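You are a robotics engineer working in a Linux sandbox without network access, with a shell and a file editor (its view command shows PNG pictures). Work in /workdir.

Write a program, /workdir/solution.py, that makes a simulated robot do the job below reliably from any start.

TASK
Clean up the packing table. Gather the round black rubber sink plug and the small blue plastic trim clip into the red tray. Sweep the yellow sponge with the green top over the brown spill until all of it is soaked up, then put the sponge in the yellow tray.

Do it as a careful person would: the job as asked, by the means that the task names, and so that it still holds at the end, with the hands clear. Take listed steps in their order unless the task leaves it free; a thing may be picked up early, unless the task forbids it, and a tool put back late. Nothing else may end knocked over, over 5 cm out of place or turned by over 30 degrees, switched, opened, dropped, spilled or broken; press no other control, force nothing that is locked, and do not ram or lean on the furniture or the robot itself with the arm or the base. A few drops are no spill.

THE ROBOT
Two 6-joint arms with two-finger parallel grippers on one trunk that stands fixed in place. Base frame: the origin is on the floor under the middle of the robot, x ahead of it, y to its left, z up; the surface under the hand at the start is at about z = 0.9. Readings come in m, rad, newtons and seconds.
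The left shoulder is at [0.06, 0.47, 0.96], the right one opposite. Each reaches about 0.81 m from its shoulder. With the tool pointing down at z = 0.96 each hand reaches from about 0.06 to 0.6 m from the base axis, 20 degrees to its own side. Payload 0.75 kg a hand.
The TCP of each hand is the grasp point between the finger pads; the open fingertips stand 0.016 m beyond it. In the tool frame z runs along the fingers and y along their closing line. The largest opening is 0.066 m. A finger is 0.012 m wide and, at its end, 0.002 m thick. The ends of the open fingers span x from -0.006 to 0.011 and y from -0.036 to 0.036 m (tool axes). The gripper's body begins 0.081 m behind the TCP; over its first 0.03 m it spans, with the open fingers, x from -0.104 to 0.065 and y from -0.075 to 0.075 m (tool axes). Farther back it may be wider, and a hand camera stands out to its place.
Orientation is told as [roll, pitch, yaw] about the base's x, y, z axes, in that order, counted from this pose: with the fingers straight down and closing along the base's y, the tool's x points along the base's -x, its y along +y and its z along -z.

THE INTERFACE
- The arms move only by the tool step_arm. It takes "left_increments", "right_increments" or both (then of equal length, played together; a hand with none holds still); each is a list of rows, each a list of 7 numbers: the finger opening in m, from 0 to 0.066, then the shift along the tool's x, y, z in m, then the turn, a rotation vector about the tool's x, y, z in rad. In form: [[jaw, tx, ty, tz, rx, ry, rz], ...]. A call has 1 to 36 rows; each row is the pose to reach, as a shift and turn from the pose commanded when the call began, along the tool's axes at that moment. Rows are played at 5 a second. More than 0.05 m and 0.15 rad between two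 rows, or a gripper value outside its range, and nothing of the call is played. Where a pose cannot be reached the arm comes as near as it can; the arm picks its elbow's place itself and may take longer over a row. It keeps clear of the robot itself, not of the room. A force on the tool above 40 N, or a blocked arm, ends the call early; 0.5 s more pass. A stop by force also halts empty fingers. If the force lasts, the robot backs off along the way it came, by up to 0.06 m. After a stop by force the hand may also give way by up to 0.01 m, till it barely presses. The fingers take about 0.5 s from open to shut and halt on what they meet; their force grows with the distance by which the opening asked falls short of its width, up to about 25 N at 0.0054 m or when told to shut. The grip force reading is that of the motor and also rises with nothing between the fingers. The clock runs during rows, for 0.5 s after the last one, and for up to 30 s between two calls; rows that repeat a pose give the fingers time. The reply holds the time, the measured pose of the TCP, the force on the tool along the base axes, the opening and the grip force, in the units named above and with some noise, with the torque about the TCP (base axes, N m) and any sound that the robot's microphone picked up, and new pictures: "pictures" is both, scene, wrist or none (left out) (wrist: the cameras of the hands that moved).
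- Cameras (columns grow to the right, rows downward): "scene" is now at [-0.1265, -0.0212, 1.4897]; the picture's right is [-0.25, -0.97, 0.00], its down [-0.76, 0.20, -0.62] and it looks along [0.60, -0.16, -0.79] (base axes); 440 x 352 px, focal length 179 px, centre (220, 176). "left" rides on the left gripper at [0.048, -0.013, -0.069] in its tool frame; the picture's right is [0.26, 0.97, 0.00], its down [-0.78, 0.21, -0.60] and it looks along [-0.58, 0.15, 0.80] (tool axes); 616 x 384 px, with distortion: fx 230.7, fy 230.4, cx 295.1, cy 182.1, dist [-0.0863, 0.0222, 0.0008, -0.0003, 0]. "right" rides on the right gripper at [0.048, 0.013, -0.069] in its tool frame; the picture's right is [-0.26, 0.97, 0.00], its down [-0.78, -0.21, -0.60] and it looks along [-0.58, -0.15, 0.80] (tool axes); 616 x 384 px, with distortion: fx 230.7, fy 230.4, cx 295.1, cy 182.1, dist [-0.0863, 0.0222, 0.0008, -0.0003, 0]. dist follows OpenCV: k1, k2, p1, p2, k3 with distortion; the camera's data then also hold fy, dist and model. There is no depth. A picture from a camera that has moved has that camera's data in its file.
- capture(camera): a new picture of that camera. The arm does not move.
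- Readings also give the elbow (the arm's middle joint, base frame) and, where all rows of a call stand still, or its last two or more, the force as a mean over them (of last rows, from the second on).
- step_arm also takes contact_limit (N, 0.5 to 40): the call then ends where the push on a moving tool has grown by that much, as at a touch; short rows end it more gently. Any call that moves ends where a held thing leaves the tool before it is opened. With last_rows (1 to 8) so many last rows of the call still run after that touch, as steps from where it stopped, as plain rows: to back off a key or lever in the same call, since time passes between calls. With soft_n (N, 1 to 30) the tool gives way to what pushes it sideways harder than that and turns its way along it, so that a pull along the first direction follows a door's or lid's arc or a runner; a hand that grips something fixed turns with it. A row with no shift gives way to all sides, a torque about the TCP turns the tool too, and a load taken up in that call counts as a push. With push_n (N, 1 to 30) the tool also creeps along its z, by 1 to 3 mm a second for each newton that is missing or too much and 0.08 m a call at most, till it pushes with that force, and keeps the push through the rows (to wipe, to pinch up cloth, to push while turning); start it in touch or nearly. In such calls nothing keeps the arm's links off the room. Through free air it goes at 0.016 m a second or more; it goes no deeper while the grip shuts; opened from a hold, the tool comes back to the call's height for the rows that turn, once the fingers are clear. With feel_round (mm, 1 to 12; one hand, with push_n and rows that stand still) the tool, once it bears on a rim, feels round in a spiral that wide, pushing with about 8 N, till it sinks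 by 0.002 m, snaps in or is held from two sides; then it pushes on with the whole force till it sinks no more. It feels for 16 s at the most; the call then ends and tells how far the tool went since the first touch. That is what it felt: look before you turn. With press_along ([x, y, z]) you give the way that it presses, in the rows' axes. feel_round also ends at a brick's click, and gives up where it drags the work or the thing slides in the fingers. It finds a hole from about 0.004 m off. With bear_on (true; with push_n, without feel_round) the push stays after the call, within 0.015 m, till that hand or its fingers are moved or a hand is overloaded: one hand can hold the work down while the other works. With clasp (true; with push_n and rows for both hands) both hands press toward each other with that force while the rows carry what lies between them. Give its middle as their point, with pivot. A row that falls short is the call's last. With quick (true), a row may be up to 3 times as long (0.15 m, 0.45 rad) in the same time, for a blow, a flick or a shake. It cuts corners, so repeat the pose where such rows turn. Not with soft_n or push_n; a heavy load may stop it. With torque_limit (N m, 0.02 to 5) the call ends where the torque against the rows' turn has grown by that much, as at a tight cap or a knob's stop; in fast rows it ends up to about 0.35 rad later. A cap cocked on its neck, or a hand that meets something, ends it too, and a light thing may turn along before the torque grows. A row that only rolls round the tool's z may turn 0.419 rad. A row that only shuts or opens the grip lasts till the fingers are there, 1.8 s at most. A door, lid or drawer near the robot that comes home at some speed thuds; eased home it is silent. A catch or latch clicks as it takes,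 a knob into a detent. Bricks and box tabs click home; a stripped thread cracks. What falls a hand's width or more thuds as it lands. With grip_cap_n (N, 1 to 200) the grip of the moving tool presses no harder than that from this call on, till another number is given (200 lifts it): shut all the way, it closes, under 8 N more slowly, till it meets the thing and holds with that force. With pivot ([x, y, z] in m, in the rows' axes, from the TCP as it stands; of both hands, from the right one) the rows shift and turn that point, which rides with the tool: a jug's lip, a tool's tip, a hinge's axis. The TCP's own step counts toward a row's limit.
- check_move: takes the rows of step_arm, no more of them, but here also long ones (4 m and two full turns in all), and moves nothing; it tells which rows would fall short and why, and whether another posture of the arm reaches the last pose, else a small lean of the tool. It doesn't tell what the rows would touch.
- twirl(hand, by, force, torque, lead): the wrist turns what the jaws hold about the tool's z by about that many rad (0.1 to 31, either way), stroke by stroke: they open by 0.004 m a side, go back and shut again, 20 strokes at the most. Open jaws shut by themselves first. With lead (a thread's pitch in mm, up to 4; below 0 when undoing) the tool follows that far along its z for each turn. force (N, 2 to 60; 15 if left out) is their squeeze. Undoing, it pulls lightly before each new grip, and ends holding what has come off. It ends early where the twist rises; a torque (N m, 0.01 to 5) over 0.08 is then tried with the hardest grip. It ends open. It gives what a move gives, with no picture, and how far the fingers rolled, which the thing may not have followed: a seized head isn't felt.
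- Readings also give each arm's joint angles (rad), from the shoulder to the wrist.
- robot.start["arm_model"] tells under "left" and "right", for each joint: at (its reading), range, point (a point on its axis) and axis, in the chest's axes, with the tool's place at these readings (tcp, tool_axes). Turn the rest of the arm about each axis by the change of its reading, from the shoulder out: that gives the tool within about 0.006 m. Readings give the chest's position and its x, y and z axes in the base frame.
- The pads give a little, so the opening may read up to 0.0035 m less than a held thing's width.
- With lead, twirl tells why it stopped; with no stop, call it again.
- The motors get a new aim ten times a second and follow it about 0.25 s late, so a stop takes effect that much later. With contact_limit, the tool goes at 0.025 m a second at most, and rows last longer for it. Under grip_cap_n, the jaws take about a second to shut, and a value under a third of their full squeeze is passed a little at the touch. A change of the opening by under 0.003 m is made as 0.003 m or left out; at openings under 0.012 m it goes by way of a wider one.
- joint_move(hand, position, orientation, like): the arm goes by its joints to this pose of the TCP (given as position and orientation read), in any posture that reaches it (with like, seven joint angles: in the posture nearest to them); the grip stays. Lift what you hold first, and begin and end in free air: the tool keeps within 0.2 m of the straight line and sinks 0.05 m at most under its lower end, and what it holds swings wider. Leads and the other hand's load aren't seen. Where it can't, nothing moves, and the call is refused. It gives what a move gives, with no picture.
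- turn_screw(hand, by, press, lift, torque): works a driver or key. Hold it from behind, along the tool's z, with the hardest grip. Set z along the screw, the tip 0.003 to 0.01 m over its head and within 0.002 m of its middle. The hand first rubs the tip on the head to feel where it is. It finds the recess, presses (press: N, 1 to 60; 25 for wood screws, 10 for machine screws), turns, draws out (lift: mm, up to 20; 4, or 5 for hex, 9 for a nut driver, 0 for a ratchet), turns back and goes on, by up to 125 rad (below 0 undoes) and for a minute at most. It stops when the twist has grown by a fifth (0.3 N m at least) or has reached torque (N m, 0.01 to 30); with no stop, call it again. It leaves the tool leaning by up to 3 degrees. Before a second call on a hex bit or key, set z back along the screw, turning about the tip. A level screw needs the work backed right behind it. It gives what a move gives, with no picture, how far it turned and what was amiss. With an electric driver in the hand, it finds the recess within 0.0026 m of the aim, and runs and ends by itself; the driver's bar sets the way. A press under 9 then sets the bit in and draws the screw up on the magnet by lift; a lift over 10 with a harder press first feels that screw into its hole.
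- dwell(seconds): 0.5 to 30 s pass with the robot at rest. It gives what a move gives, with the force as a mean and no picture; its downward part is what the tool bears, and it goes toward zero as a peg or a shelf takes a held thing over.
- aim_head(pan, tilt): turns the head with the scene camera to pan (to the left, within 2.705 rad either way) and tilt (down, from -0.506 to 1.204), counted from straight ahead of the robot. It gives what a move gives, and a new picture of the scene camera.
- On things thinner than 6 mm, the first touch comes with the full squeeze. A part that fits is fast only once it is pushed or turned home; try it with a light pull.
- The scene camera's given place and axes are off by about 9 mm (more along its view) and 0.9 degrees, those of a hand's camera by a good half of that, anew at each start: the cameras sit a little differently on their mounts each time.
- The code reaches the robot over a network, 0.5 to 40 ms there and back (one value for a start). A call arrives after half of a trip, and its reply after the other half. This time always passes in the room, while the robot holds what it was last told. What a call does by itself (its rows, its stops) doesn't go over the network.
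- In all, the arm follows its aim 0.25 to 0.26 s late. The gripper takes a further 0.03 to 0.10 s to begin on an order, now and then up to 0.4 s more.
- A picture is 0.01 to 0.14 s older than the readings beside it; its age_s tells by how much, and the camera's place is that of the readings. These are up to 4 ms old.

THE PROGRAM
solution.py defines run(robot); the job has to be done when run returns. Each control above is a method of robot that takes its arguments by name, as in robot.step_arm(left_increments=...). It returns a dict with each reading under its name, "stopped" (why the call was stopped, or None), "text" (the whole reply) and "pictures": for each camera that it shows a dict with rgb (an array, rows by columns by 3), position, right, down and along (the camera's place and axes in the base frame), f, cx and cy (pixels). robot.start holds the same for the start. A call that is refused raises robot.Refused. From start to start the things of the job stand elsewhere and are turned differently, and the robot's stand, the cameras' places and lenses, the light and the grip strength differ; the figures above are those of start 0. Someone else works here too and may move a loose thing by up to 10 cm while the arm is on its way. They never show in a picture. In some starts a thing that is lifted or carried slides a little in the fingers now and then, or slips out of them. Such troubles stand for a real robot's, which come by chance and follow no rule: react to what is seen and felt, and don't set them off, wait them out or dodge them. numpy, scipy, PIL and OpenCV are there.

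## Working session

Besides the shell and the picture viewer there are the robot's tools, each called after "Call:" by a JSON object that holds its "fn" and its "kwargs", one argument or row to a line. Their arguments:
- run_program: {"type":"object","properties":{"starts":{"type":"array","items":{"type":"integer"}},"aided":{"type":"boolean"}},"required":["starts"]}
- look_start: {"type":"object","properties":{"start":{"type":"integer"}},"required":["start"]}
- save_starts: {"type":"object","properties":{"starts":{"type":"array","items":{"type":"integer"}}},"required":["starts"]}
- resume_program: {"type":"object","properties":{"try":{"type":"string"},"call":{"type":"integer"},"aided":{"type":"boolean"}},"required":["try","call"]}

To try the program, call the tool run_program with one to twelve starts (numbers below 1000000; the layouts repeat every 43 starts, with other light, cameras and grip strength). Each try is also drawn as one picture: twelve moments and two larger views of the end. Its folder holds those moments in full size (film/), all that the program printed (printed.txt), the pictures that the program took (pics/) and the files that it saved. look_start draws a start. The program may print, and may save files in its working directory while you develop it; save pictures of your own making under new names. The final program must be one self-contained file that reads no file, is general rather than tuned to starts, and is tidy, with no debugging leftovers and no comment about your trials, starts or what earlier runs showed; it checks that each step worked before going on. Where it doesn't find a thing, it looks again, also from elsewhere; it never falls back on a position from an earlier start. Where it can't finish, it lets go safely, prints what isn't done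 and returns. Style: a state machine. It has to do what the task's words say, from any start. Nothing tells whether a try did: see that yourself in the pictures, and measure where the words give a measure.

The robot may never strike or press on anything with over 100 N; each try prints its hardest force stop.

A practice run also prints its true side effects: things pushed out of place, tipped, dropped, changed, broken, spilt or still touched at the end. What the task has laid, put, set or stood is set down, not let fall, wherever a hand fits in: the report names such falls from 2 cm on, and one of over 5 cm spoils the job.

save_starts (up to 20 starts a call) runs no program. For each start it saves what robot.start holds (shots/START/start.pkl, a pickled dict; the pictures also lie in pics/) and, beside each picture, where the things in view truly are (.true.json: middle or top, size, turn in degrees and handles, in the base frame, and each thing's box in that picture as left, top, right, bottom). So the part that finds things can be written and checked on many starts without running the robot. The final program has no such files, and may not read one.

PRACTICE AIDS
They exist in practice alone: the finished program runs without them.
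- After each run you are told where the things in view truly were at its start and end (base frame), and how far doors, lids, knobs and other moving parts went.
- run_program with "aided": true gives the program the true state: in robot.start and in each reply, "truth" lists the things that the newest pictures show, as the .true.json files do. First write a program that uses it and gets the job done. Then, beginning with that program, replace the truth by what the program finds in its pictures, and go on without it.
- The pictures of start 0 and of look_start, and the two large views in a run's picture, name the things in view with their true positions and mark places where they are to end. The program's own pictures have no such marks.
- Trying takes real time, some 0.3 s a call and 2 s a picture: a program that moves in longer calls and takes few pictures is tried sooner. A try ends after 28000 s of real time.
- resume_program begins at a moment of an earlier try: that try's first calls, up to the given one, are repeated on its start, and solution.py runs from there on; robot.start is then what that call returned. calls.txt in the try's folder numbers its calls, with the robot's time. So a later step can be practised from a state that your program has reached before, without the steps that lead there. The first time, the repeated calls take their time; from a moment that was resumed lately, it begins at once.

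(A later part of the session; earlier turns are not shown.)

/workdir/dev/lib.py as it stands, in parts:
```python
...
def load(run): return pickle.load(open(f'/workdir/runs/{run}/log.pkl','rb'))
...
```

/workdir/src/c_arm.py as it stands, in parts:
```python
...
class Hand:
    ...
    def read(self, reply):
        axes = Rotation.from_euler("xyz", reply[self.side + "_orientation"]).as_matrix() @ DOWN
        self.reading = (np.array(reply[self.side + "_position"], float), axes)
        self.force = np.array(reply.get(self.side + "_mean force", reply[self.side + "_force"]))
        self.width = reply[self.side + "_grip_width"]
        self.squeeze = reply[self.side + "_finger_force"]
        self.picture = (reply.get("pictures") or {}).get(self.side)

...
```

```bash
cd /workdir; python3 - <<'E'
import glob,pickle,os
for d in sorted(glob.glob('runs/0[4-6]*')):
    if not os.path.exists(d+'/log.pkl') or not os.path.exists(d+'/printed.txt'): continue
    slip='clip slipped' in open(d+'/printed.txt').read()
    try: log=pickle.load(open(d+'/log.pkl','rb'))
    except Exception: continue
    zs=[]
    for n,k,r in log:
        for t in (r.get('truth') or []) if isinstance(r,dict) else []:
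            if t['name']=='trim clip':
                z=round(t['centre'][2],3)
                if not zs or zs[-1]!=z: zs.append(z); last=t
    if zs and (slip or zs[-1]<0.911): print(d[5:],slip,zs,{k:v for k,v in last.items() if k in('size','tilt')})
E
```

```text
040_start45 False [0.909] {'size': [0.024, 0.023, 0.019], 'tilt': 0}
040_start47 False [0.909] {'size': [0.024, 0.023, 0.019], 'tilt': 0}
040_start48 False [0.909] {'size': [0.024, 0.023, 0.019], 'tilt': 0}
040_start51 False [0.909] {'size': [0.024, 0.023, 0.019], 'tilt': 0}
040_start57 False [0.909] {'size': [0.024, 0.023, 0.019], 'tilt': 0}
040_start59 False [0.909] {'size': [0.024, 0.023, 0.019], 'tilt': 0}
042_start100 False [0.909] {'size': [0.024, 0.023, 0.019], 'tilt': 0}
042_start49 False [0.909] {'size': [0.024, 0.023, 0.019], 'tilt': 0}
042_start86 False [0.909] {'size': [0.024, 0.023, 0.019], 'tilt': 0}
042_start90 False [0.909] {'size': [0.024, 0.023, 0.019], 'tilt': 0}
042_start96 False [0.909] {'size': [0.024, 0.023, 0.019], 'tilt': 0}
044_start21 False [0.909] {'size': [0.024, 0.023, 0.019], 'tilt': 0}
045_start21 False [0.909] {'size': [0.024, 0.023, 0.019], 'tilt': 0}
046_start10 False [0.909] {'size': [0.024, 0.023, 0.019], 'tilt': 0}
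046_start11 False [0.909] {'size': [0.024, 0.023, 0.019], 'tilt': 0}
046_start17 False [0.909] {'size': [0.024, 0.023, 0.019], 'tilt': 0}
046_start18 False [0.909] {'size': [0.024, 0.023, 0.019], 'tilt': 0}
046_start23 False [0.909] {'size': [0.024, 0.023, 0.019], 'tilt': 0}
046_start3 False [0.909] {'size': [0.024, 0.023, 0.019], 'tilt': 0}
046_start55 False [0.909] {'size': [0.024, 0.023, 0.019], 'tilt': 0}
046_start8 False [0.909] {'size': [0.024, 0.023, 0.019], 'tilt': 0}
047_start48 False [0.909] {'size': [0.024, 0.023, 0.019], 'tilt': 0}
047_start52 True [0.909, 0.911, 0.985, 1.032, 1.0, 0.904, 0.905, 0.012, 0.009] {'size': [0.024, 0.023, 0.019], 'tilt': 0}
048_start44 False [0.909] {'size': [0.024, 0.023, 0.019], 'tilt': 0}
048_start46 False [0.909, 0.91, 0.933, 0.936, 0.909, 0.91, 0.911, 0.933, 0.938, 0.942, 0.938, 0.941, 0.93, 0.92, 0.915, 0.911, 0.909, 0.91, 0.933, 0.938, 0.941, 0.939, 0.941, 0.93, 0.92, 0.915, 0.912, 0.91, 0.909, 0.91, 0.934, 0.938, 0.941, 0.938, 0.942, 0.93, 0.922, 0.912, 0.91, 0.909, 0.91, 0.934, 0.938, 0.942, 0.938, 0.942, 0.932, 0.921, 0.914, 0.91, 0.909] {'size': [0.024, 0.023, 0.019], 'tilt': 0}
048_start52 False [0.909, 0.912, 0.927, 0.928, 0.941, 0.929, 0.941, 0.929, 0.919, 0.911, 0.91, 0.909, 0.912, 0.927, 0.929, 0.943, 0.931, 0.943, 0.929, 0.921, 0.913, 0.91, 0.909, 0.912, 0.93, 0.941, 0.931, 0.943, 0.931, 0.921, 0.913, 0.909, 0.914, 0.929, 0.93, 0.943, 0.932, 0.943, 0.932, 0.919, 0.915, 0.911, 0.909, 0.914, 0.929, 0.93, 0.942, 0.932, 0.942, 0.931, 0.921, 0.912, 0.909] {'size': [0.024, 0.023, 0.019], 'tilt': 0}
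048_start53 False [0.909, 0.91, 0.932, 0.939, 0.905, 0.907, 0.908, 0.932, 0.938, 0.937, 0.938, 0.928, 0.918, 0.911, 0.907, 0.906, 0.907, 0.905, 0.906, 0.907, 0.905, 0.906, 0.908, 0.931, 0.935, 0.908, 0.909, 0.91, 0.934, 0.935, 0.939, 0.935, 0.939, 0.928, 0.919, 0.912, 0.909, 0.908] {'size': [0.024, 0.023, 0.019], 'tilt': 57}
048_start56 False [0.909, 0.911, 0.909, 0.91, 0.936, 0.904, 0.905, 0.929, 0.909] {'size': [0.024, 0.023, 0.019], 'tilt': 108}
049_start49 True [0.909, 0.91, 0.911, 0.914, 0.917, 0.926, 0.918, 0.915, 0.912, 0.91, 0.909, 0.91, 0.992, 0.993, 0.908] {'size': [0.024, 0.023, 0.019], 'tilt': 144}
052_start107 False [0.909] {'size': [0.024, 0.023, 0.019], 'tilt': 0}
052_start150 False [0.909] {'size': [0.024, 0.023, 0.019], 'tilt': 0}
052_start43 False [0.909] {'size': [0.024, 0.023, 0.019], 'tilt': 0}
052_start64 False [0.909] {'size': [0.024, 0.023, 0.019], 'tilt': 0}
053_start107 False [0.909] {'size': [0.024, 0.023, 0.019], 'tilt': 0}
053_start150 False [0.909] {'size': [0.024, 0.023, 0.019], 'tilt': 0}
053_start43 False [0.909] {'size': [0.024, 0.023, 0.019], 'tilt': 0}
053_start64 False [0.909] {'size': [0.024, 0.023, 0.019], 'tilt': 0}
054_start107 False [0.909] {'size': [0.024, 0.023, 0.019], 'tilt': 0}
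054_start150 False [0.909] {'size': [0.024, 0.023, 0.019], 'tilt': 0}
054_start64 False [0.909] {'size': [0.024, 0.023, 0.019], 'tilt': 0}
055_start107 False [0.909] {'size': [0.024, 0.023, 0.019], 'tilt': 0}
055_start150 False [0.909] {'size': [0.024, 0.023, 0.019], 'tilt': 0}
055_start193 False [0.909] {'size': [0.024, 0.023, 0.019], 'tilt': 0}
059_start222 True [0.909, 0.913, 0.905, 0.909, 0.979, 0.989, 0.956, 0.939, 0.926, 0.917, 0.91, 0.909] {'size': [0.024, 0.023, 0.019], 'tilt': 111}
059_start258 True [0.909, 0.91, 0.905, 0.908, 0.988, 0.989, 0.952, 0.941, 0.932, 0.921, 0.911, 0.91, 0.909] {'size': [0.024, 0.023, 0.019], 'tilt': 111}
060_start219 False [0.909, 0.911, 0.99, 1.004, 0.988, 0.983, 0.942, 0.933, 0.923, 0.915, 0.91, 0.909, 0.915, 0.989, 1.005, 0.988, 0.983, 0.944, 0.933, 0.923, 0.914, 0.909, 0.912, 0.989, 1.005, 0.988, 0.983, 0.943, 0.933, 0.924, 0.915, 0.91, 0.909, 0.914, 0.99, 1.004, 0.989, 0.983, 0.944, 0.934, 0.924, 0.914, 0.91, 0.909, 0.914, 0.99, 1.005, 0.989, 0.984, 0.943, 0.933, 0.922, 0.915, 0.91, 0.909, 0.913, 0.991, 1.004, 0.988, 0.983, 0.944, 0.932, 0.924, 0.914, 0.91, 0.909, 0.912, 0.991, 1.004, 0.989, 0.984, 0.942, 0.933, 0.922, 0.913, 0.909, 0.911, 0.99, 1.006, 0.989, 0.983, 0.944, 0.931, 0.923, 0.913, 0.909] {'size': [0.024, 0.023, 0.019], 'tilt': 0}
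060_start220 False [0.909, 0.912, 0.994, 1.0, 0.992, 0.982, 0.944, 0.935, 0.924, 0.913, 0.909, 0.912, 0.992, 1.001, 0.993, 0.981, 0.945, 0.935, 0.924, 0.914, 0.91, 0.909, 0.911, 0.993, 1.001, 0.992, 0.981, 0.945, 0.934, 0.925, 0.914, 0.91, 0.909, 0.91, 0.994, 1.0, 0.993, 0.982, 0.944, 0.934, 0.924, 0.914, 0.909, 0.911, 0.992, 1.0, 0.992, 0.982, 0.945, 0.935, 0.925, 0.914, 0.91, 0.909, 0.912, 0.994, 1.001, 0.992, 0.982, 0.944, 0.934, 0.923, 0.914, 0.91, 0.909, 0.91, 0.993, 1.0, 0.991, 0.983, 0.944, 0.934, 0.924, 0.914, 0.909, 0.911, 0.992, 1.0, 0.991, 0.982, 0.944, 0.933, 0.925, 0.915, 0.91, 0.909] {'size': [0.024, 0.023, 0.019], 'tilt': 0}
060_start221 False [0.909, 0.91, 0.912, 0.915, 0.927, 0.92, 0.914, 0.91, 0.909, 0.911, 0.994, 1.001, 0.992, 0.981, 0.944, 0.934, 0.923, 0.914, 0.91, 0.909, 0.912, 0.993, 1.0, 0.991, 0.981, 0.945, 0.935, 0.924, 0.914, 0.91, 0.909, 0.912, 0.996, 1.001, 0.991, 0.982, 0.945, 0.933, 0.923, 0.914, 0.91, 0.909, 0.911, 0.995, 1.001, 0.992, 0.982, 0.943, 0.933, 0.924, 0.914, 0.91, 0.909, 0.91, 0.993, 1.001, 0.993, 0.981, 0.943, 0.931, 0.923, 0.914, 0.909, 0.911, 0.992, 1.001, 0.992, 0.98, 0.945, 0.935, 0.926, 0.915, 0.911, 0.909, 0.911, 0.993, 1.001, 0.992, 0.981, 0.946, 0.935, 0.925, 0.915, 0.911, 0.909] {'size': [0.024, 0.023, 0.019], 'tilt': 0}
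060_start222 False [0.909, 0.912, 0.01, 0.008] {'size': [0.024, 0.023, 0.019], 'tilt': 57}
060_start223 False [0.909, 0.911, 0.982, 0.992, 0.981, 0.974, 0.943, 0.93, 0.923, 0.914, 0.91, 0.909, 0.91, 0.982, 0.993, 0.981, 0.975, 0.942, 0.932, 0.923, 0.914, 0.91, 0.909, 0.91, 0.983, 0.992, 0.981, 0.974, 0.942, 0.933, 0.924, 0.913, 0.909, 0.91, 0.988, 0.993, 0.986, 0.975, 0.944, 0.935, 0.924, 0.914, 0.911, 0.909, 0.988, 0.993, 0.987, 0.975, 0.944, 0.934, 0.923, 0.914, 0.91, 0.909, 0.988, 0.993, 0.986, 0.976, 0.944, 0.932, 0.923, 0.913, 0.909, 0.91, 0.988, 0.994, 0.987, 0.975, 0.945, 0.934, 0.924, 0.914, 0.91, 0.909] {'size': [0.024, 0.023, 0.019], 'tilt': 0}
060_start224 False [0.909, 0.912, 0.99, 1.003, 0.99, 0.983, 0.944, 0.933, 0.924, 0.913, 0.909, 0.913, 0.99, 1.002, 0.989, 0.983, 0.946, 0.928, 0.92, 0.916, 0.913, 0.909, 0.911, 0.989, 1.002, 0.989, 0.983, 0.943, 0.934, 0.924, 0.915, 0.91, 0.909, 0.911, 0.989, 1.002, 0.989, 0.982, 0.944, 0.931, 0.922, 0.915, 0.911, 0.909, 0.917, 0.988, 1.001, 0.988, 0.983, 0.944, 0.934, 0.924, 0.913, 0.91, 0.909, 0.912, 0.988, 1.0, 0.988, 0.98, 0.946, 0.936, 0.927, 0.916, 0.912, 0.909, 0.915, 0.99, 1.001, 0.987, 0.982, 0.946, 0.936, 0.923, 0.915, 0.91, 0.909, 0.912, 0.989, 1.001, 0.986, 0.982, 0.944, 0.933, 0.923, 0.914, 0.91, 0.909] {'size': [0.024, 0.023, 0.019], 'tilt': 0}
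060_start225 False [0.909, 0.911, 0.996, 1.001, 0.994, 0.98, 0.945, 0.935, 0.925, 0.915, 0.91, 0.909, 0.912, 0.914, 0.996, 1.004, 0.998, 0.984, 0.947, 0.936, 0.927, 0.917, 0.912, 0.908, 0.909, 0.995, 1.0, 0.993, 0.979, 0.942, 0.933, 0.922, 0.912, 0.908, 0.91, 0.996, 1.0, 0.992, 0.98, 0.943, 0.933, 0.924, 0.908, 0.91, 0.995, 1.0, 0.993, 0.98, 0.944, 0.933, 0.924, 0.914, 0.909, 0.908, 0.91, 0.993, 1.001, 0.994, 0.979, 0.943, 0.933, 0.924, 0.912, 0.909, 0.908, 0.91, 0.992, 0.999, 0.993, 0.981, 0.943, 0.933, 0.922, 0.912, 0.908, 0.909, 0.908] {'size': [0.024, 0.023, 0.019], 'tilt': 57}
060_start226 False [0.909, 0.91, 0.986, 0.998, 0.986, 0.981, 0.943, 0.933, 0.923, 0.913, 0.909, 0.911, 0.985, 0.999, 0.987, 0.981, 0.943, 0.933, 0.924, 0.914, 0.911, 0.909, 0.911, 0.987, 0.999, 0.987, 0.982, 0.944, 0.932, 0.924, 0.913, 0.909, 0.911, 0.989, 1.0, 0.987, 0.981, 0.944, 0.933, 0.922, 0.913, 0.911, 0.909, 0.91, 0.986, 0.999, 0.986, 0.981, 0.944, 0.932, 0.925, 0.915, 0.91, 0.909, 0.913, 0.989, 0.999, 0.988, 0.98, 0.945, 0.931, 0.924, 0.915, 0.911, 0.909, 0.913, 0.988, 0.997, 0.986, 0.98, 0.944, 0.934, 0.923, 0.914, 0.909, 0.913, 0.991, 1.002, 0.99, 0.984, 0.946, 0.935, 0.926, 0.917, 0.913, 0.905] {'size': [0.024, 0.023, 0.019], 'tilt': 111}
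060_start240 False [0.909, 0.914, 0.985, 0.998, 0.982, 0.981, 0.938, 0.926, 0.917, 0.913, 0.911, 0.909, 0.915, 0.985, 0.999, 0.983, 0.982, 0.938, 0.915, 0.911, 0.909, 0.91, 0.985, 0.999, 0.982, 0.979, 0.938, 0.926, 0.912, 0.911, 0.909, 0.912, 0.985, 0.998, 0.982, 0.98, 0.94, 0.928, 0.92, 0.914, 0.911, 0.909, 0.91, 0.984, 0.997, 0.981, 0.983, 0.935, 0.909, 0.984, 0.997, 0.982, 0.981, 0.938, 0.917, 0.911, 0.909, 0.911, 0.984, 0.996, 0.981, 0.98, 0.938, 0.913, 0.911, 0.909, 0.983, 0.996, 0.982, 0.98, 0.937, 0.909] {'size': [0.024, 0.023, 0.019], 'tilt': 0}
060_start258 False [0.909, 0.988, 0.995, 0.988, 0.975, 0.943, 0.933, 0.923, 0.914, 0.91, 0.909, 0.91, 0.989, 0.994, 0.987, 0.975, 0.944, 0.933, 0.924, 0.914, 0.91, 0.909, 0.91, 0.988, 0.908, 0.912, 0.99, 1.004, 0.991, 0.984, 0.945, 0.936, 0.925, 0.915, 0.912, 0.91, 0.909, 0.91, 0.913, 0.992, 1.002, 0.99, 0.982, 0.945, 0.935, 0.925, 0.914, 0.91, 0.909, 0.913, 0.991, 1.002, 0.989, 0.983, 0.944, 0.933, 0.923, 0.914, 0.91, 0.909, 0.913, 0.991, 1.002, 0.99, 0.983, 0.943, 0.933, 0.923, 0.914, 0.91, 0.909] {'size': [0.024, 0.023, 0.019], 'tilt': 0}
064_start333 True [0.909, 0.912, 0.905, 0.906, 0.91, 1.002, 0.999, 0.97, 0.96, 0.95, 0.939, 0.927, 0.921, 0.919, 0.915, 0.912] {'size': [0.024, 0.023, 0.019], 'tilt': 57}
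```

```bash
cd /workdir; ls; wc -l src/*.py; grep -n "def plan_shift" -A70 src/d_planning.py
```

```text
build.py
dev
geo.py
mont.py
pics
runs
shots
solution.py
src
start0
tmp
tr.sh
  174 src/a_geometry.py
  319 src/b_seeing.py
  275 src/c_arm.py
  230 src/d_planning.py
  558 src/e_job.py
 1556 total
56:def plan_shift(hand, grip, obstacles, front, shoulder):
57-    """The step along the table that takes a held part into the clear and within easy reach of a shoulder."""
58-    steps = np.array([[*(length * heading(k * math.pi / 8)), 0, 0, 0, 0]
59-                      for length in (0.04, 0.08) for k in range(16)])
60-    paths = (grip + steps[:, None] * np.linspace(0.25, 1, 4)[:, None]).reshape(-1, 6)
61-    slack = hand.slack(paths).reshape(len(steps), -1).min(1)
62-    room = clearance(paths, hand.width, obstacles).reshape(len(steps), -1).min(1)
63-    spots = drawn_back(grip, -TIP)[:3] + steps[:, :3]
64-    gap = np.min([thing.gap(spots, place) for thing, place in obstacles.items()], 0)
65-    far = np.linalg.norm(spots - shoulder, axis=1)
66-    lack = np.maximum(0.06 - gap, 0) + np.maximum(far - 0.52, 0) + 5 * np.maximum(front - spots[:, X], 0)
67-    return steps[choose(slack, room, 0.3 * lack + 0.02 * np.linalg.norm(steps, axis=1))]
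68-
69-
70-def plan_set_down(hand, part, grip, ahead, opening, tray, obstacles, neighbour):
71-    """The pose for setting a part on the red tray's floor, to one side, clear of the part that is there."""
72-    bearing = hand.bearing(tray)
73-    steps = np.linspace(-0.032, 0.032, 9)
74-    spots = tray[:2] + np.array(list(itertools.product(steps, steps))) @ plane_turn(tray[2]).T
75-    yaws = bearing + wrap(tray[2] - bearing, math.pi / 8) + np.arange(-4, 5) * math.pi / 8
76-    leans = np.arange(0, 0.9, 0.08)
77-    options = np.array([[*spot, *rest] for spot, *rest in itertools.product(spots, yaws, leans, (0.0, 0.008))])
78-    xy, (yaw, lean, drop) = options[:, :2], options[:, 2:].T
79-    radius = part.size[:2].max()
80-    hanging = (radius + abs(ahead)) * np.abs(np.sin(lean - grip[LEAN]))
81-    height = WALL + drop + np.maximum(0.006 * np.sin(lean), hanging)
82-    poses = np.array([shifted(pointing(*option), ahead=-ahead) for option in zip(xy, height, yaw, lean)])
83-    slack = hand.slack(poses + [0, 0, 0.03, 0, 0, 0])
84-    room = np.full(len(poses), -1.0)
85-    room[slack > 0] = clearance(poses[slack > 0], opening, obstacles, RED_TRAY)
86-    room = np.minimum(room, RED_TRAY.size[X] - WALL - radius - 0.004 - np.abs(in_frame(xy, tray)).max(1))
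87-    cost = 0.004 * np.abs(lean - grip[LEAN]) + 0.0005 * np.abs(yaw - bearing) + 0.5 * drop + 0.2 * height
88-    if neighbour is None:
89-        cost -= 0.35 * np.linalg.norm(xy - tray[:2], axis=1)
90-    else:
91-        cost -= 0.35 * np.minimum(np.linalg.norm(xy - neighbour[:2], axis=1), 0.045)
92-    return poses[choose(slack, room, cost, ample=0.005)]
93-
94-
95-def beside_sponge(place, yaw, lean, along):
96-    """A pose on the ramp that leads the fingers down on either side of the sponge, so far along from its middle."""
97-    height = max(0.02 - 0.8 * (along + 0.05), GRIP_HEIGHT) + 0.006 * math.sin(lean)
98-    return shifted(pointing(place, height, yaw + wrap(place[2] - yaw, math.pi), lean), ahead=along)
99-
100-
101-def plan_slide(hand, place, wanted_lean, obstacles):
102-    """The yaw and lean for sliding the open fingers over an end of the sponge, the lean to grip, and the room."""
103-    bearing = hand.bearing(place)
104-    options = [(bearing + wrap(place[2] + turn - bearing), min(lean, most), lean)
105-               for turn in (0, math.pi) for lean in np.arange(0, 0.66, 0.05) for most in (0.0, 0.1, 0.2, 0.4, 0.6)]
106-    poses = np.array([beside_sponge(place, yaw, first if along else last, along)
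107-                      for yaw, first, last in options for along in (-0.1, -0.07, -0.04, -0.01, 0.0)])
108-    slack = hand.slack(poses).reshape(len(options), -1).min(1)
109-    room = clearance(poses, OPEN, obstacles).reshape(len(options), -1).min(1)
110-    cost = [0.02 * abs(last - wanted_lean) + 0.01 * abs(first - 0.2) + 0.002 * abs(yaw - bearing)
111-            for yaw, first, last in options]
112-    best = choose(slack, room, np.array(cost))
113-    return *options[best], room[best]
114-
115-
116-def sponge_rim():
117-    """Points round the sponge's foot, in its own axes."""
118-    corners = slab(*(2 * SPONGE.size[:2]), 0.008, [0.0])
119-    return np.vstack([corners * share for share in ([1, 1, 0], [1, 0, 0], [0, 1, 0], [0.5, 1, 0], [1, 0.5, 0])])
120-
121-
122-def free_stretch(hand, poses, ahead, obstacles, margin):
123-    """The first and the last index of the first run of poses in which the hand and its sponge keep clear, or None."""
124-    free = (hand.slack(poses) > LEAST_SLACK) & (clearance(poses, hand.width, obstacles) > margin)
125-    rims = np.array([placed(sponge_rim() + [ahead, 0, 0], pose[[X, Y, YAW]]) for pose in poses])
126-    for thing, place in obstacles.items():
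```

```bash
cd /workdir; cat src/a_geometry.py src/d_planning.py
```

```text
"""Clean up the packing table.

A state machine gathers the sink plug and the trim clip into the red tray, wipes up the spill with the sponge
and lays the sponge in the yellow tray. Things are found by fitting their outlines to the pictures.

A pose is [x, y, z, yaw, lean, roll] of the TCP; a place is [x, y, yaw] of a thing on the table.
"""
import itertools
import math
import re
from collections import Counter
from dataclasses import dataclass
from enum import Enum, auto

import cv2
import numpy as np
from scipy.ndimage import map_coordinates
from scipy.optimize import least_squares
from scipy.spatial.transform import Rotation

TABLE = 0.9  # Height of the table.
MOST_ROWS = 36  # Rows in one call.
OPEN = 0.066  # Largest opening of the fingers.
PUSHING = 0.035  # Their opening for pushing the sponge.
SPONGE_SQUEEZE = 0.046  # Their opening for holding it.
TIP = 0.016  # From the TCP to the fingertips.
WALL = 0.003  # Thickness of a tray's walls and floor.
SAG = 0.03  # Allowance for the soft joints, which let the hand hang below its command.
SPONGE_CARRY = 0.07 + SAG  # Height at which the sponge is carried.
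GRIP_HEIGHT = 0.012  # Height of the fingertips on the sponge's sides.
GREEN_FROM = 0.026  # Height at which its green top begins.
STAIN_GRID = 0.002  # Mesh on which the spill is mapped.
LEAST_SLACK, AMPLE_SLACK = 0.008, 0.035  # How much an arm stays short of its full length.
CALIBRATIONS = 5  # Pictures from which a hand camera's place is found.
COARSE, FINE = (0.04, 0.04, 0.005), (0.015, 0.015, 0.003)  # Doubt about a hand's tilt (x, y) and height.

UP = np.array([0.0, 0.0, 1.0])
DOWN = np.diag([-1.0, 1.0, -1.0])
X, Y, Z, YAW, LEAN, ROLL = range(6)


# ---------------------------------------------------------------- geometry

def rot(vector):
    return cv2.Rodrigues(np.asarray(vector, float))[0]


def wrap(angle, period=2 * math.pi):
    return (angle + period / 2) % period - period / 2


def plane_turn(angle):
    return rot(UP * angle)[:2, :2]


def placed(points, place):
    return points @ rot(UP * place[2]).T + [place[X], place[Y], TABLE]


def heading(angle):
    return np.array([math.cos(angle), math.sin(angle)])


def distance(a, b):
    return math.hypot(a[X] - b[X], a[Y] - b[Y])


def in_frame(points, place):
    """The points' x and y along and across a place."""
    return (np.asarray(points)[..., :2] - place[:2]) @ plane_turn(place[2])


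def tool_axes(pose):
    angles = np.asarray(pose)[..., [ROLL, LEAN, YAW]] * [1, -1, 1]
    return Rotation.from_euler("xyz", angles).as_matrix() @ DOWN


def pointing(xy, height, yaw, lean=0.0, back=0.0):
    """The pose that puts the fingertips so high over xy, drawn back along the fingers by `back`."""
    tips = np.array([xy[X], xy[Y], TABLE + height])
    return np.r_[tips - (TIP + back) * np.r_[heading(yaw) * math.sin(lean), -math.cos(lean)], yaw, lean, 0.0]


def shifted(pose, up=0.0, ahead=0.0, left=0.0):
    step = ahead * heading(pose[YAW]) + left * heading(pose[YAW] + math.pi / 2)
    return pose + [*step, up, 0, 0, 0]


def drawn_back(pose, back):
    return pose - np.r_[back * tool_axes(pose)[:, Z], 0, 0, 0]


def hull(points):
    return points[cv2.convexHull(points.astype(np.float32), returnPoints=False)[:, 0]]


def outside(points, polygon):
    """How far each point lies outside a convex polygon; negative inside."""
    edge = np.roll(polygon, -1, 0) - polygon
    normal = np.c_[edge[:, 1], -edge[:, 0]] / (np.linalg.norm(edge, axis=1)[:, None] + 1e-12)
    return (points @ normal.T - (polygon * normal).sum(1)).max(1)


def overlap(a, b):
    """The common area of two convex polygons as a share of their union."""
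    a, b = (1000 * a).astype(np.float32), (1000 * b).astype(np.float32)
    common = cv2.intersectConvexConvex(a, b)[0]
    return common / max(cv2.contourArea(a) + cv2.contourArea(b) - common, 1e-6)


def centroid(polygon):
    m = cv2.moments((1000 * polygon).astype(np.float32))
    return np.array([m["m10"], m["m01"]]) / (1000 * m["m00"]) if m["m00"] else polygon.mean(0)


# ---------------------------------------------------------------- the things

def slab(length, width, radius, heights):
    """Points on a box with rounded corners."""
    arc = np.linspace(0, math.pi / 2, 5)
    corner = np.c_[length / 2 - radius * (1 - np.cos(arc)), width / 2 - radius * (1 - np.sin(arc))]
    ring = np.vstack([corner * signs for signs in ((1, 1), (-1, 1), (-1, -1), (1, -1))])
    return np.vstack([np.c_[ring, np.full(len(ring), z)] for z in heights])


def rings(*sections):
    """Points on a round body, given as sections of radius and height."""
    arc = np.linspace(0, 2 * math.pi, 24, endpoint=False)
    return np.vstack([np.c_[r * np.cos(arc), r * np.sin(arc), np.full(24, z)] for r, z in sections])


def toppled(points, angle, shift):
    return points @ rot([0, angle, 0]).T + shift


@dataclass(frozen=True, eq=False)
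class Thing:
    """A thing's convex parts that show its colour, the turn after which it looks the same, and its upset shape."""
    name: str
    colour: str
    parts: tuple
    period: float
    upset: "Thing" = None

    @property
    def size(self):
        """Half the length, half the width and the height."""
        return np.abs(np.vstack(self.parts)).max(0)

    def placed(self, place):
        return [placed(part, place) for part in self.parts]

    def gap(self, points, place, hollow=False):
        """How far points are from the thing, or from its walls where they are to go inside it."""
        aside = (np.abs(in_frame(points, place)) - self.size[:2]).max(-1)
        return np.maximum(-aside - WALL if hollow else aside, points[..., Z] - TABLE - self.size[Z])

    def holds(self, place, other):
        """Whether another place lies within the walls."""
        return bool((np.abs(in_frame(other, place)) < self.size[:2] - WALL).all())


DISC = rings((0.021, 0.0), (0.0235, 0.009), (0.0235, 0.011))
HEAD_AND_STEM = rings((0.0097, 0.0), (0.0097, 0.002)), rings((0.004, 0.002), (0.0043, 0.0175), (0.001, 0.021))
UPSET_PLUG = Thing("sink plug", "dark", (toppled(DISC, 2.57, [-0.004, 0, 0.0215]),), 2 * math.pi)
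UPSET_CLIP = Thing("trim clip", "blue", HEAD_AND_STEM, 0.0)
PLUG = Thing("sink plug", "dark", (DISC,), 0.0, UPSET_PLUG)
CLIP = Thing("trim clip", "blue", tuple(toppled(part, 1.91, [-0.0085, 0, 0.0098]) for part in HEAD_AND_STEM),
             2 * math.pi, UPSET_CLIP)
SPONGE = Thing("sponge", "green", (slab(0.095, 0.065, 0.008, (GREEN_FROM, 0.032)),), math.pi)
RED_TRAY = Thing("red tray", "red", (slab(0.11, 0.11, 0.004, (0.0, 0.04)),), math.pi / 2)
YELLOW_TRAY = Thing("yellow tray", "yellow", (slab(0.12, 0.12, 0.004, (0.0, 0.03)),), math.pi / 2)
CARTON = Thing("brake pad box", "red", (slab(0.16, 0.09, 0.001, (0.0, 0.075)),), math.pi)
CARTON_END = Thing("end of the brake pad box", "red", (slab(0.002, 0.09, 0.0005, (0.0, 0.075)),), math.pi)


# ---------------------------------------------------------------- choosing poses

def hand_outline(opening):
    """Points on the fingers and on the gripper's body, in the tool's axes."""
    fingers = [[x, side * (opening / 2 + thick), TIP - s] for s in np.arange(0, 0.085, 0.005) for side in (1, -1)
               for x in (-0.006 - 0.28 * s, 0, 0.006 + 0.3 * s) for thick in (0, min(0.002 + 0.55 * s, 0.04))]
    body = itertools.product(np.linspace(-0.104, 0.06, 7), np.linspace(-0.075, 0.075, 7), [-0.081])
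    camera = [[x, y, z] for x, z in ((0.052, -0.065), (0.073, -0.1)) for y in (-0.028, 0, 0.028)]
    return np.array(fingers), np.array([*body, *camera])


def carried(poses, points):
    """Where points given in the tool's axes lie in each pose."""
    return poses[:, None, :3] + np.einsum("nij,pj->npi", tool_axes(poses), points)


def clearance(poses, opening, obstacles, tray=None):
    """For each pose, the room round the hand. The fingers are to go inside `tray`, one of the obstacles."""
    fingers, body = (carried(poses, points) for points in hand_outline(opening))
    gaps = [body[..., Z].min(1) - TABLE]
    for thing, place in obstacles.items():
        gaps += [thing.gap(fingers, place, thing is tray).min(1), thing.gap(body, place).min(1)]
    return np.min(gaps, 0)


def choose(slack, room, cost, ample=0.012):
    """The index of the option that is easiest to reach and has the most room, up to what is ample, for its cost."""
    if slack.max() < LEAST_SLACK:
        raise Setback("it lies out of reach")
    worth = 0.5 * slack + np.minimum(room, ample) + 2 * np.minimum(room, 0) - cost
    best = int(np.argmax(np.where(slack >= LEAST_SLACK, worth, -np.inf)))
    dbg('    choose: slack %.4f room %.4f cost %.4f' % (slack[best], room[best], cost[best]))
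    return best


def plan_pick(hand, shape, place, opening, obstacles):
    """The pose for pinching a small part, with the fingertips on the table. A long part is best taken crosswise."""
    bearing = hand.bearing(place)
    if shape.period:
        turns = [(wrap(place[2] + quarter * math.pi / 2 + skew - bearing), 0.012 * abs(skew) + 0.01 * (quarter % 2))
                 for quarter in range(4) for skew in (-0.4, -0.2, 0, 0.2, 0.4)]
    else:
        turns = [(turn, 0.001 * abs(turn)) for turn in np.linspace(-1.75, 1.75, 15)]
    poses, costs, waist = [], [], 0.014 if shape is UPSET_PLUG else 0.008
    for (turn, cost), lean, short in itertools.product(turns, np.linspace(-0.2, 1.0, 49), (0, 0.006, 0.011)):
        yaw, height = bearing + turn, 0.006 * abs(math.sin(lean))
        ahead = (waist - height) * math.tan(lean) - short
        poses.append(pointing(place[:2] + ahead * heading(yaw), height, yaw, lean))
        costs.append(cost + 0.001 * abs(turn) + 0.01 * abs(lean) + short)
    poses = np.array(poses)
    return poses[choose(hand.slack(poses), clearance(poses, opening, obstacles), np.array(costs))]


def plan_shift(hand, grip, obstacles, front, shoulder):
    """The step along the table that takes a held part into the clear and within easy reach of a shoulder."""
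    steps = np.array([[*(length * heading(k * math.pi / 8)), 0, 0, 0, 0]
                      for length in (0.04, 0.08) for k in range(16)])
    paths = (grip + steps[:, None] * np.linspace(0.25, 1, 4)[:, None]).reshape(-1, 6)
    slack = hand.slack(paths).reshape(len(steps), -1).min(1)
    room = clearance(paths, hand.width, obstacles).reshape(len(steps), -1).min(1)
    spots = drawn_back(grip, -TIP)[:3] + steps[:, :3]
    gap = np.min([thing.gap(spots, place) for thing, place in obstacles.items()], 0)
    far = np.linalg.norm(spots - shoulder, axis=1)
    lack = np.maximum(0.06 - gap, 0) + np.maximum(far - 0.52, 0) + 5 * np.maximum(front - spots[:, X], 0)
    return steps[choose(slack, room, 0.3 * lack + 0.02 * np.linalg.norm(steps, axis=1))]


def plan_set_down(hand, part, grip, ahead, opening, tray, obstacles, neighbour):
    """The pose for setting a part on the red tray's floor, to one side, clear of the part that is there."""
    bearing = hand.bearing(tray)
    steps = np.linspace(-0.032, 0.032, 9)
    spots = tray[:2] + np.array(list(itertools.product(steps, steps))) @ plane_turn(tray[2]).T
    yaws = bearing + wrap(tray[2] - bearing, math.pi / 8) + np.arange(-4, 5) * math.pi / 8
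    leans = np.arange(0, 0.9, 0.08)
    options = np.array([[*spot, *rest] for spot, *rest in itertools.product(spots, yaws, leans, (0.0, 0.008))])
    xy, (yaw, lean, drop) = options[:, :2], options[:, 2:].T
    radius = part.size[:2].max()
    hanging = (radius + abs(ahead)) * np.abs(np.sin(lean - grip[LEAN]))
    height = WALL + drop + np.maximum(0.006 * np.sin(lean), hanging)
    poses = np.array([shifted(pointing(*option), ahead=-ahead) for option in zip(xy, height, yaw, lean)])
    slack = hand.slack(poses + [0, 0, 0.03, 0, 0, 0])
    room = np.full(len(poses), -1.0)
    room[slack > 0] = clearance(poses[slack > 0], opening, obstacles, RED_TRAY)
    room = np.minimum(room, RED_TRAY.size[X] - WALL - radius - 0.004 - np.abs(in_frame(xy, tray)).max(1))
    cost = 0.004 * np.abs(lean - grip[LEAN]) + 0.0005 * np.abs(yaw - bearing) + 0.5 * drop + 0.2 * height
    if neighbour is None:
        cost -= 0.35 * np.linalg.norm(xy - tray[:2], axis=1)
    else:
        cost -= 0.35 * np.minimum(np.linalg.norm(xy - neighbour[:2], axis=1), 0.045)
    return poses[choose(slack, room, cost, ample=0.005)]


def beside_sponge(place, yaw, lean, along):
    """A pose on the ramp that leads the fingers down on either side of the sponge, so far along from its middle."""
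    height = max(0.02 - 0.8 * (along + 0.05), GRIP_HEIGHT) + 0.006 * math.sin(lean)
    return shifted(pointing(place, height, yaw + wrap(place[2] - yaw, math.pi), lean), ahead=along)


def plan_slide(hand, place, wanted_lean, obstacles):
    """The yaw and lean for sliding the open fingers over an end of the sponge, the lean to grip, and the room."""
    bearing = hand.bearing(place)
    options = [(bearing + wrap(place[2] + turn - bearing), min(lean, most), lean)
               for turn in (0, math.pi) for lean in np.arange(0, 0.66, 0.05) for most in (0.0, 0.1, 0.2, 0.4, 0.6)]
    poses = np.array([beside_sponge(place, yaw, first if along else last, along)
                      for yaw, first, last in options for along in (-0.1, -0.07, -0.04, -0.01, 0.0)])
    slack = hand.slack(poses).reshape(len(options), -1).min(1)
    room = clearance(poses, OPEN, obstacles).reshape(len(options), -1).min(1)
    cost = [0.02 * abs(last - wanted_lean) + 0.01 * abs(first - 0.2) + 0.002 * abs(yaw - bearing)
            for yaw, first, last in options]
    best = choose(slack, room, np.array(cost))
    return *options[best], room[best]


def sponge_rim():
    """Points round the sponge's foot, in its own axes."""
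    corners = slab(*(2 * SPONGE.size[:2]), 0.008, [0.0])
    return np.vstack([corners * share for share in ([1, 1, 0], [1, 0, 0], [0, 1, 0], [0.5, 1, 0], [1, 0.5, 0])])


def free_stretch(hand, poses, ahead, obstacles, margin):
    """The first and the last index of the first run of poses in which the hand and its sponge keep clear, or None."""
    free = (hand.slack(poses) > LEAST_SLACK) & (clearance(poses, hand.width, obstacles) > margin)
    rims = np.array([placed(sponge_rim() + [ahead, 0, 0], pose[[X, Y, YAW]]) for pose in poses])
    for thing, place in obstacles.items():
        free &= thing.gap(rims, place).min(1) > margin
    if not free.any():
        return None
    first = int(np.argmax(free))
    return first, first + int(np.argmin(np.r_[free[first:], False])) - 1


def plan_wipe(hand, spill, grip, ahead, obstacles, margin):
    """Strokes side by side that take the sponge over every point of the spill, each as its two end poses."""
    centre, turns, plans, covers = spill.mean(0), np.linspace(-1.6, 1.6, 17), [], []
    half = np.array([SPONGE.size[X] - 0.004, SPONGE_SQUEEZE / 2 + 0.002])  # The part of the sponge that surely wipes.
    for yaw in hand.bearing(centre) + turns:
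        middle, points = np.r_[centre, grip[Z], yaw, grip[LEAN:]], in_frame(spill, np.r_[centre, yaw])
        low, high = points.min(0), points.max(0)
        reach = max((high[Y] - low[Y]) / 2 - 0.005, 0.015)
        alongs = np.arange(min(low[X], high[X] - 0.06), high[X] - 0.005, 0.003)
        strokes, cover = [], np.full(len(points), -1.0)
        for left in (low[Y] + high[Y]) / 2 + np.linspace(-reach, reach, 5):
            poses = np.array([shifted(middle, ahead=along - ahead, left=left) for along in alongs])
            stretch = free_stretch(hand, poses, ahead, obstacles, margin)
            if stretch:
                first, last = stretch
                strokes.append((poses[first], poses[last]))
                inside = np.c_[points[:, X] - alongs[first] + half[X], alongs[last] + half[X] - points[:, X],
                               half[Y] - np.abs(points[:, Y] - left)]
                cover = np.maximum(cover, inside.min(1))
        plans.append(strokes)
        covers.append(min(cover.min(), 0.015) + 0.001 * len(strokes))
    slack = np.array([AMPLE_SLACK * bool(strokes) for strokes in plans])
    return plans[choose(slack, np.zeros(len(plans)), 0.001 * np.abs(turns) - covers)]


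def plan_aside(hand, spill, grip, obstacles):
    """A pose that holds the sponge out of the other hand's view of the spill, and away from the carton."""
    turns = np.linspace(-0.6, 1.0, 9)
    spots = [spill + 0.17 * heading(turn - math.pi / 2) for turn in turns]
    poses = np.array([[*spot, TABLE + SPONGE_CARRY, hand.bearing(spot), *grip[LEAN:]] for spot in spots])
    room = np.full(len(poses), 0.03)
    if CARTON in obstacles:
        room = CARTON.gap(np.c_[spots, np.full(len(spots), TABLE)], obstacles[CARTON]) - 0.07
    slack = hand.slack(np.array([hand.within_reach(pose) for pose in poses]))
    return poses[choose(slack, room, 0.01 * np.abs(turns), ample=0.02)]


def plan_stow(hand, grip, ahead, tray):
    """The pose in which the held sponge meets the yellow tray's floor, and the one in which it lies flat there."""
    bearing = hand.bearing(tray)
    below = drawn_back(grip, -TIP)[Z] - TABLE
    touching, flat, rooms, costs = [], [], [], []
    for yaw in bearing + wrap(tray[2] - bearing, math.pi / 24) + np.arange(-10, 11) * math.pi / 24:
        edge = in_frame(placed(sponge_rim(), [*tray[:2], yaw]), tray)
        for tilt in np.arange(-0.3, 0.7, 0.025):
            end = -math.copysign(SPONGE.size[X], tilt)
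            low_edge = plane_turn(tilt) @ [ahead + end, -below]
            pose = pointing(tray[:2] - (ahead + 0.003) * heading(yaw), WALL + below, yaw, grip[LEAN] + tilt)
            flat.append(pose)
            touching.append(shifted(pose, up=-low_edge[1] - below, ahead=0.6 * (ahead + end - low_edge[0])))
            rooms.append(YELLOW_TRAY.size[X] - WALL - np.abs(edge).max())
            costs.append(0.015 * abs(tilt) + 0.0005 * abs(yaw - bearing))
    flat = np.array(flat)
    room = np.minimum(rooms, clearance(flat, OPEN, {YELLOW_TRAY: tray}, YELLOW_TRAY))
    best = choose(hand.slack(flat + [0, 0, 0.01, 0, 0, 0]), room, np.array(costs))
    return touching[best], flat[best]


def plan_push(hand, place, obstacles, front):
    """The pose beside the sponge, and the step from it, that push it to where the open fingers have room."""
    bearing, leans = hand.bearing(place), np.arange(-0.4, 0.51, 0.1)
    poses, steps, costs = [], [], []
    for quarter, skew, length in itertools.product(range(4), (-0.5, 0, 0.5), (0.045, 0.09)):
        side = place[2] + quarter * math.pi / 2
        goal = place - [*(length * heading(side + skew)), 0]
        gap = min(thing.gap(np.vstack(SPONGE.placed(goal)), at).min() for thing, at in obstacles.items())
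        if gap < 0.005 or goal[X] < min(place[X] - 0.01, front) or distance(goal, hand.shoulder) > 0.6:
            continue
        gain = min(plan_slide(hand, goal, 0.2, obstacles)[-1], 0.012)
        for turn, lean, apart in itertools.product((0, math.pi), leans, (0.014, 0.009, 0.004)):
            overhang = max(0.0, 0.02 * lean * math.cos(turn))
            spot = place[:2] + (SPONGE.size[quarter % 2] + apart + overhang) * heading(side)
            poses.append(pointing(spot, 0.014, bearing + wrap(side + turn - bearing), lean))
            steps.append(np.r_[-(length + 0.006) * heading(side + skew), 0, 0, 0, 0])
            awkward = 0.002 * abs(lean) + 0.001 * abs(poses[-1][YAW] - bearing) + 0.008 * abs(skew)
            costs.append(awkward + 0.05 * length - 0.5 * (gain + apart))
    if not poses:
        raise Setback("the sponge is hemmed in")
    poses = np.array(poses)
    best = choose(hand.slack(poses), clearance(poses, PUSHING, obstacles), np.array(costs), ample=0.006)
    return poses[best], steps[best]


def plan_brush(hand, spot, way, height, obstacles):
    """Poses that lead the fingertips, at least so high and roughly along a way, up to a spot."""
    bearing, angle = hand.bearing(spot), math.atan2(way[Y], way[X])
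    skews, leans = np.linspace(-0.9, 0.9, 7), np.arange(-0.3, 0.91, 0.1)
    options = list(itertools.product(skews, range(4), leans, (0, 0.01)))
    paths = np.array([[pointing(spot[:2] - back * heading(angle + skew), height + extra,
                                bearing + wrap(angle + skew + quarter * math.pi / 2 - bearing), lean)
                       for back in np.linspace(0.075, 0.005, 8) + quarter % 2 * PUSHING / 2]
                      for skew, quarter, lean, extra in options])
    slack = hand.slack(paths.reshape(-1, 6)).reshape(len(paths), -1).min(1)
    room = clearance(paths.reshape(-1, 6), PUSHING, obstacles).reshape(len(paths), -1).min(1)
    cost = [0.015 * skew ** 2 + 0.005 * (quarter % 2) + 0.003 * abs(lean) + 0.2 * extra
            for skew, quarter, lean, extra in options]
    return paths[choose(slack, room, cost + 0.001 * np.abs(paths[:, 0, YAW] - bearing), ample=0.008)]
```

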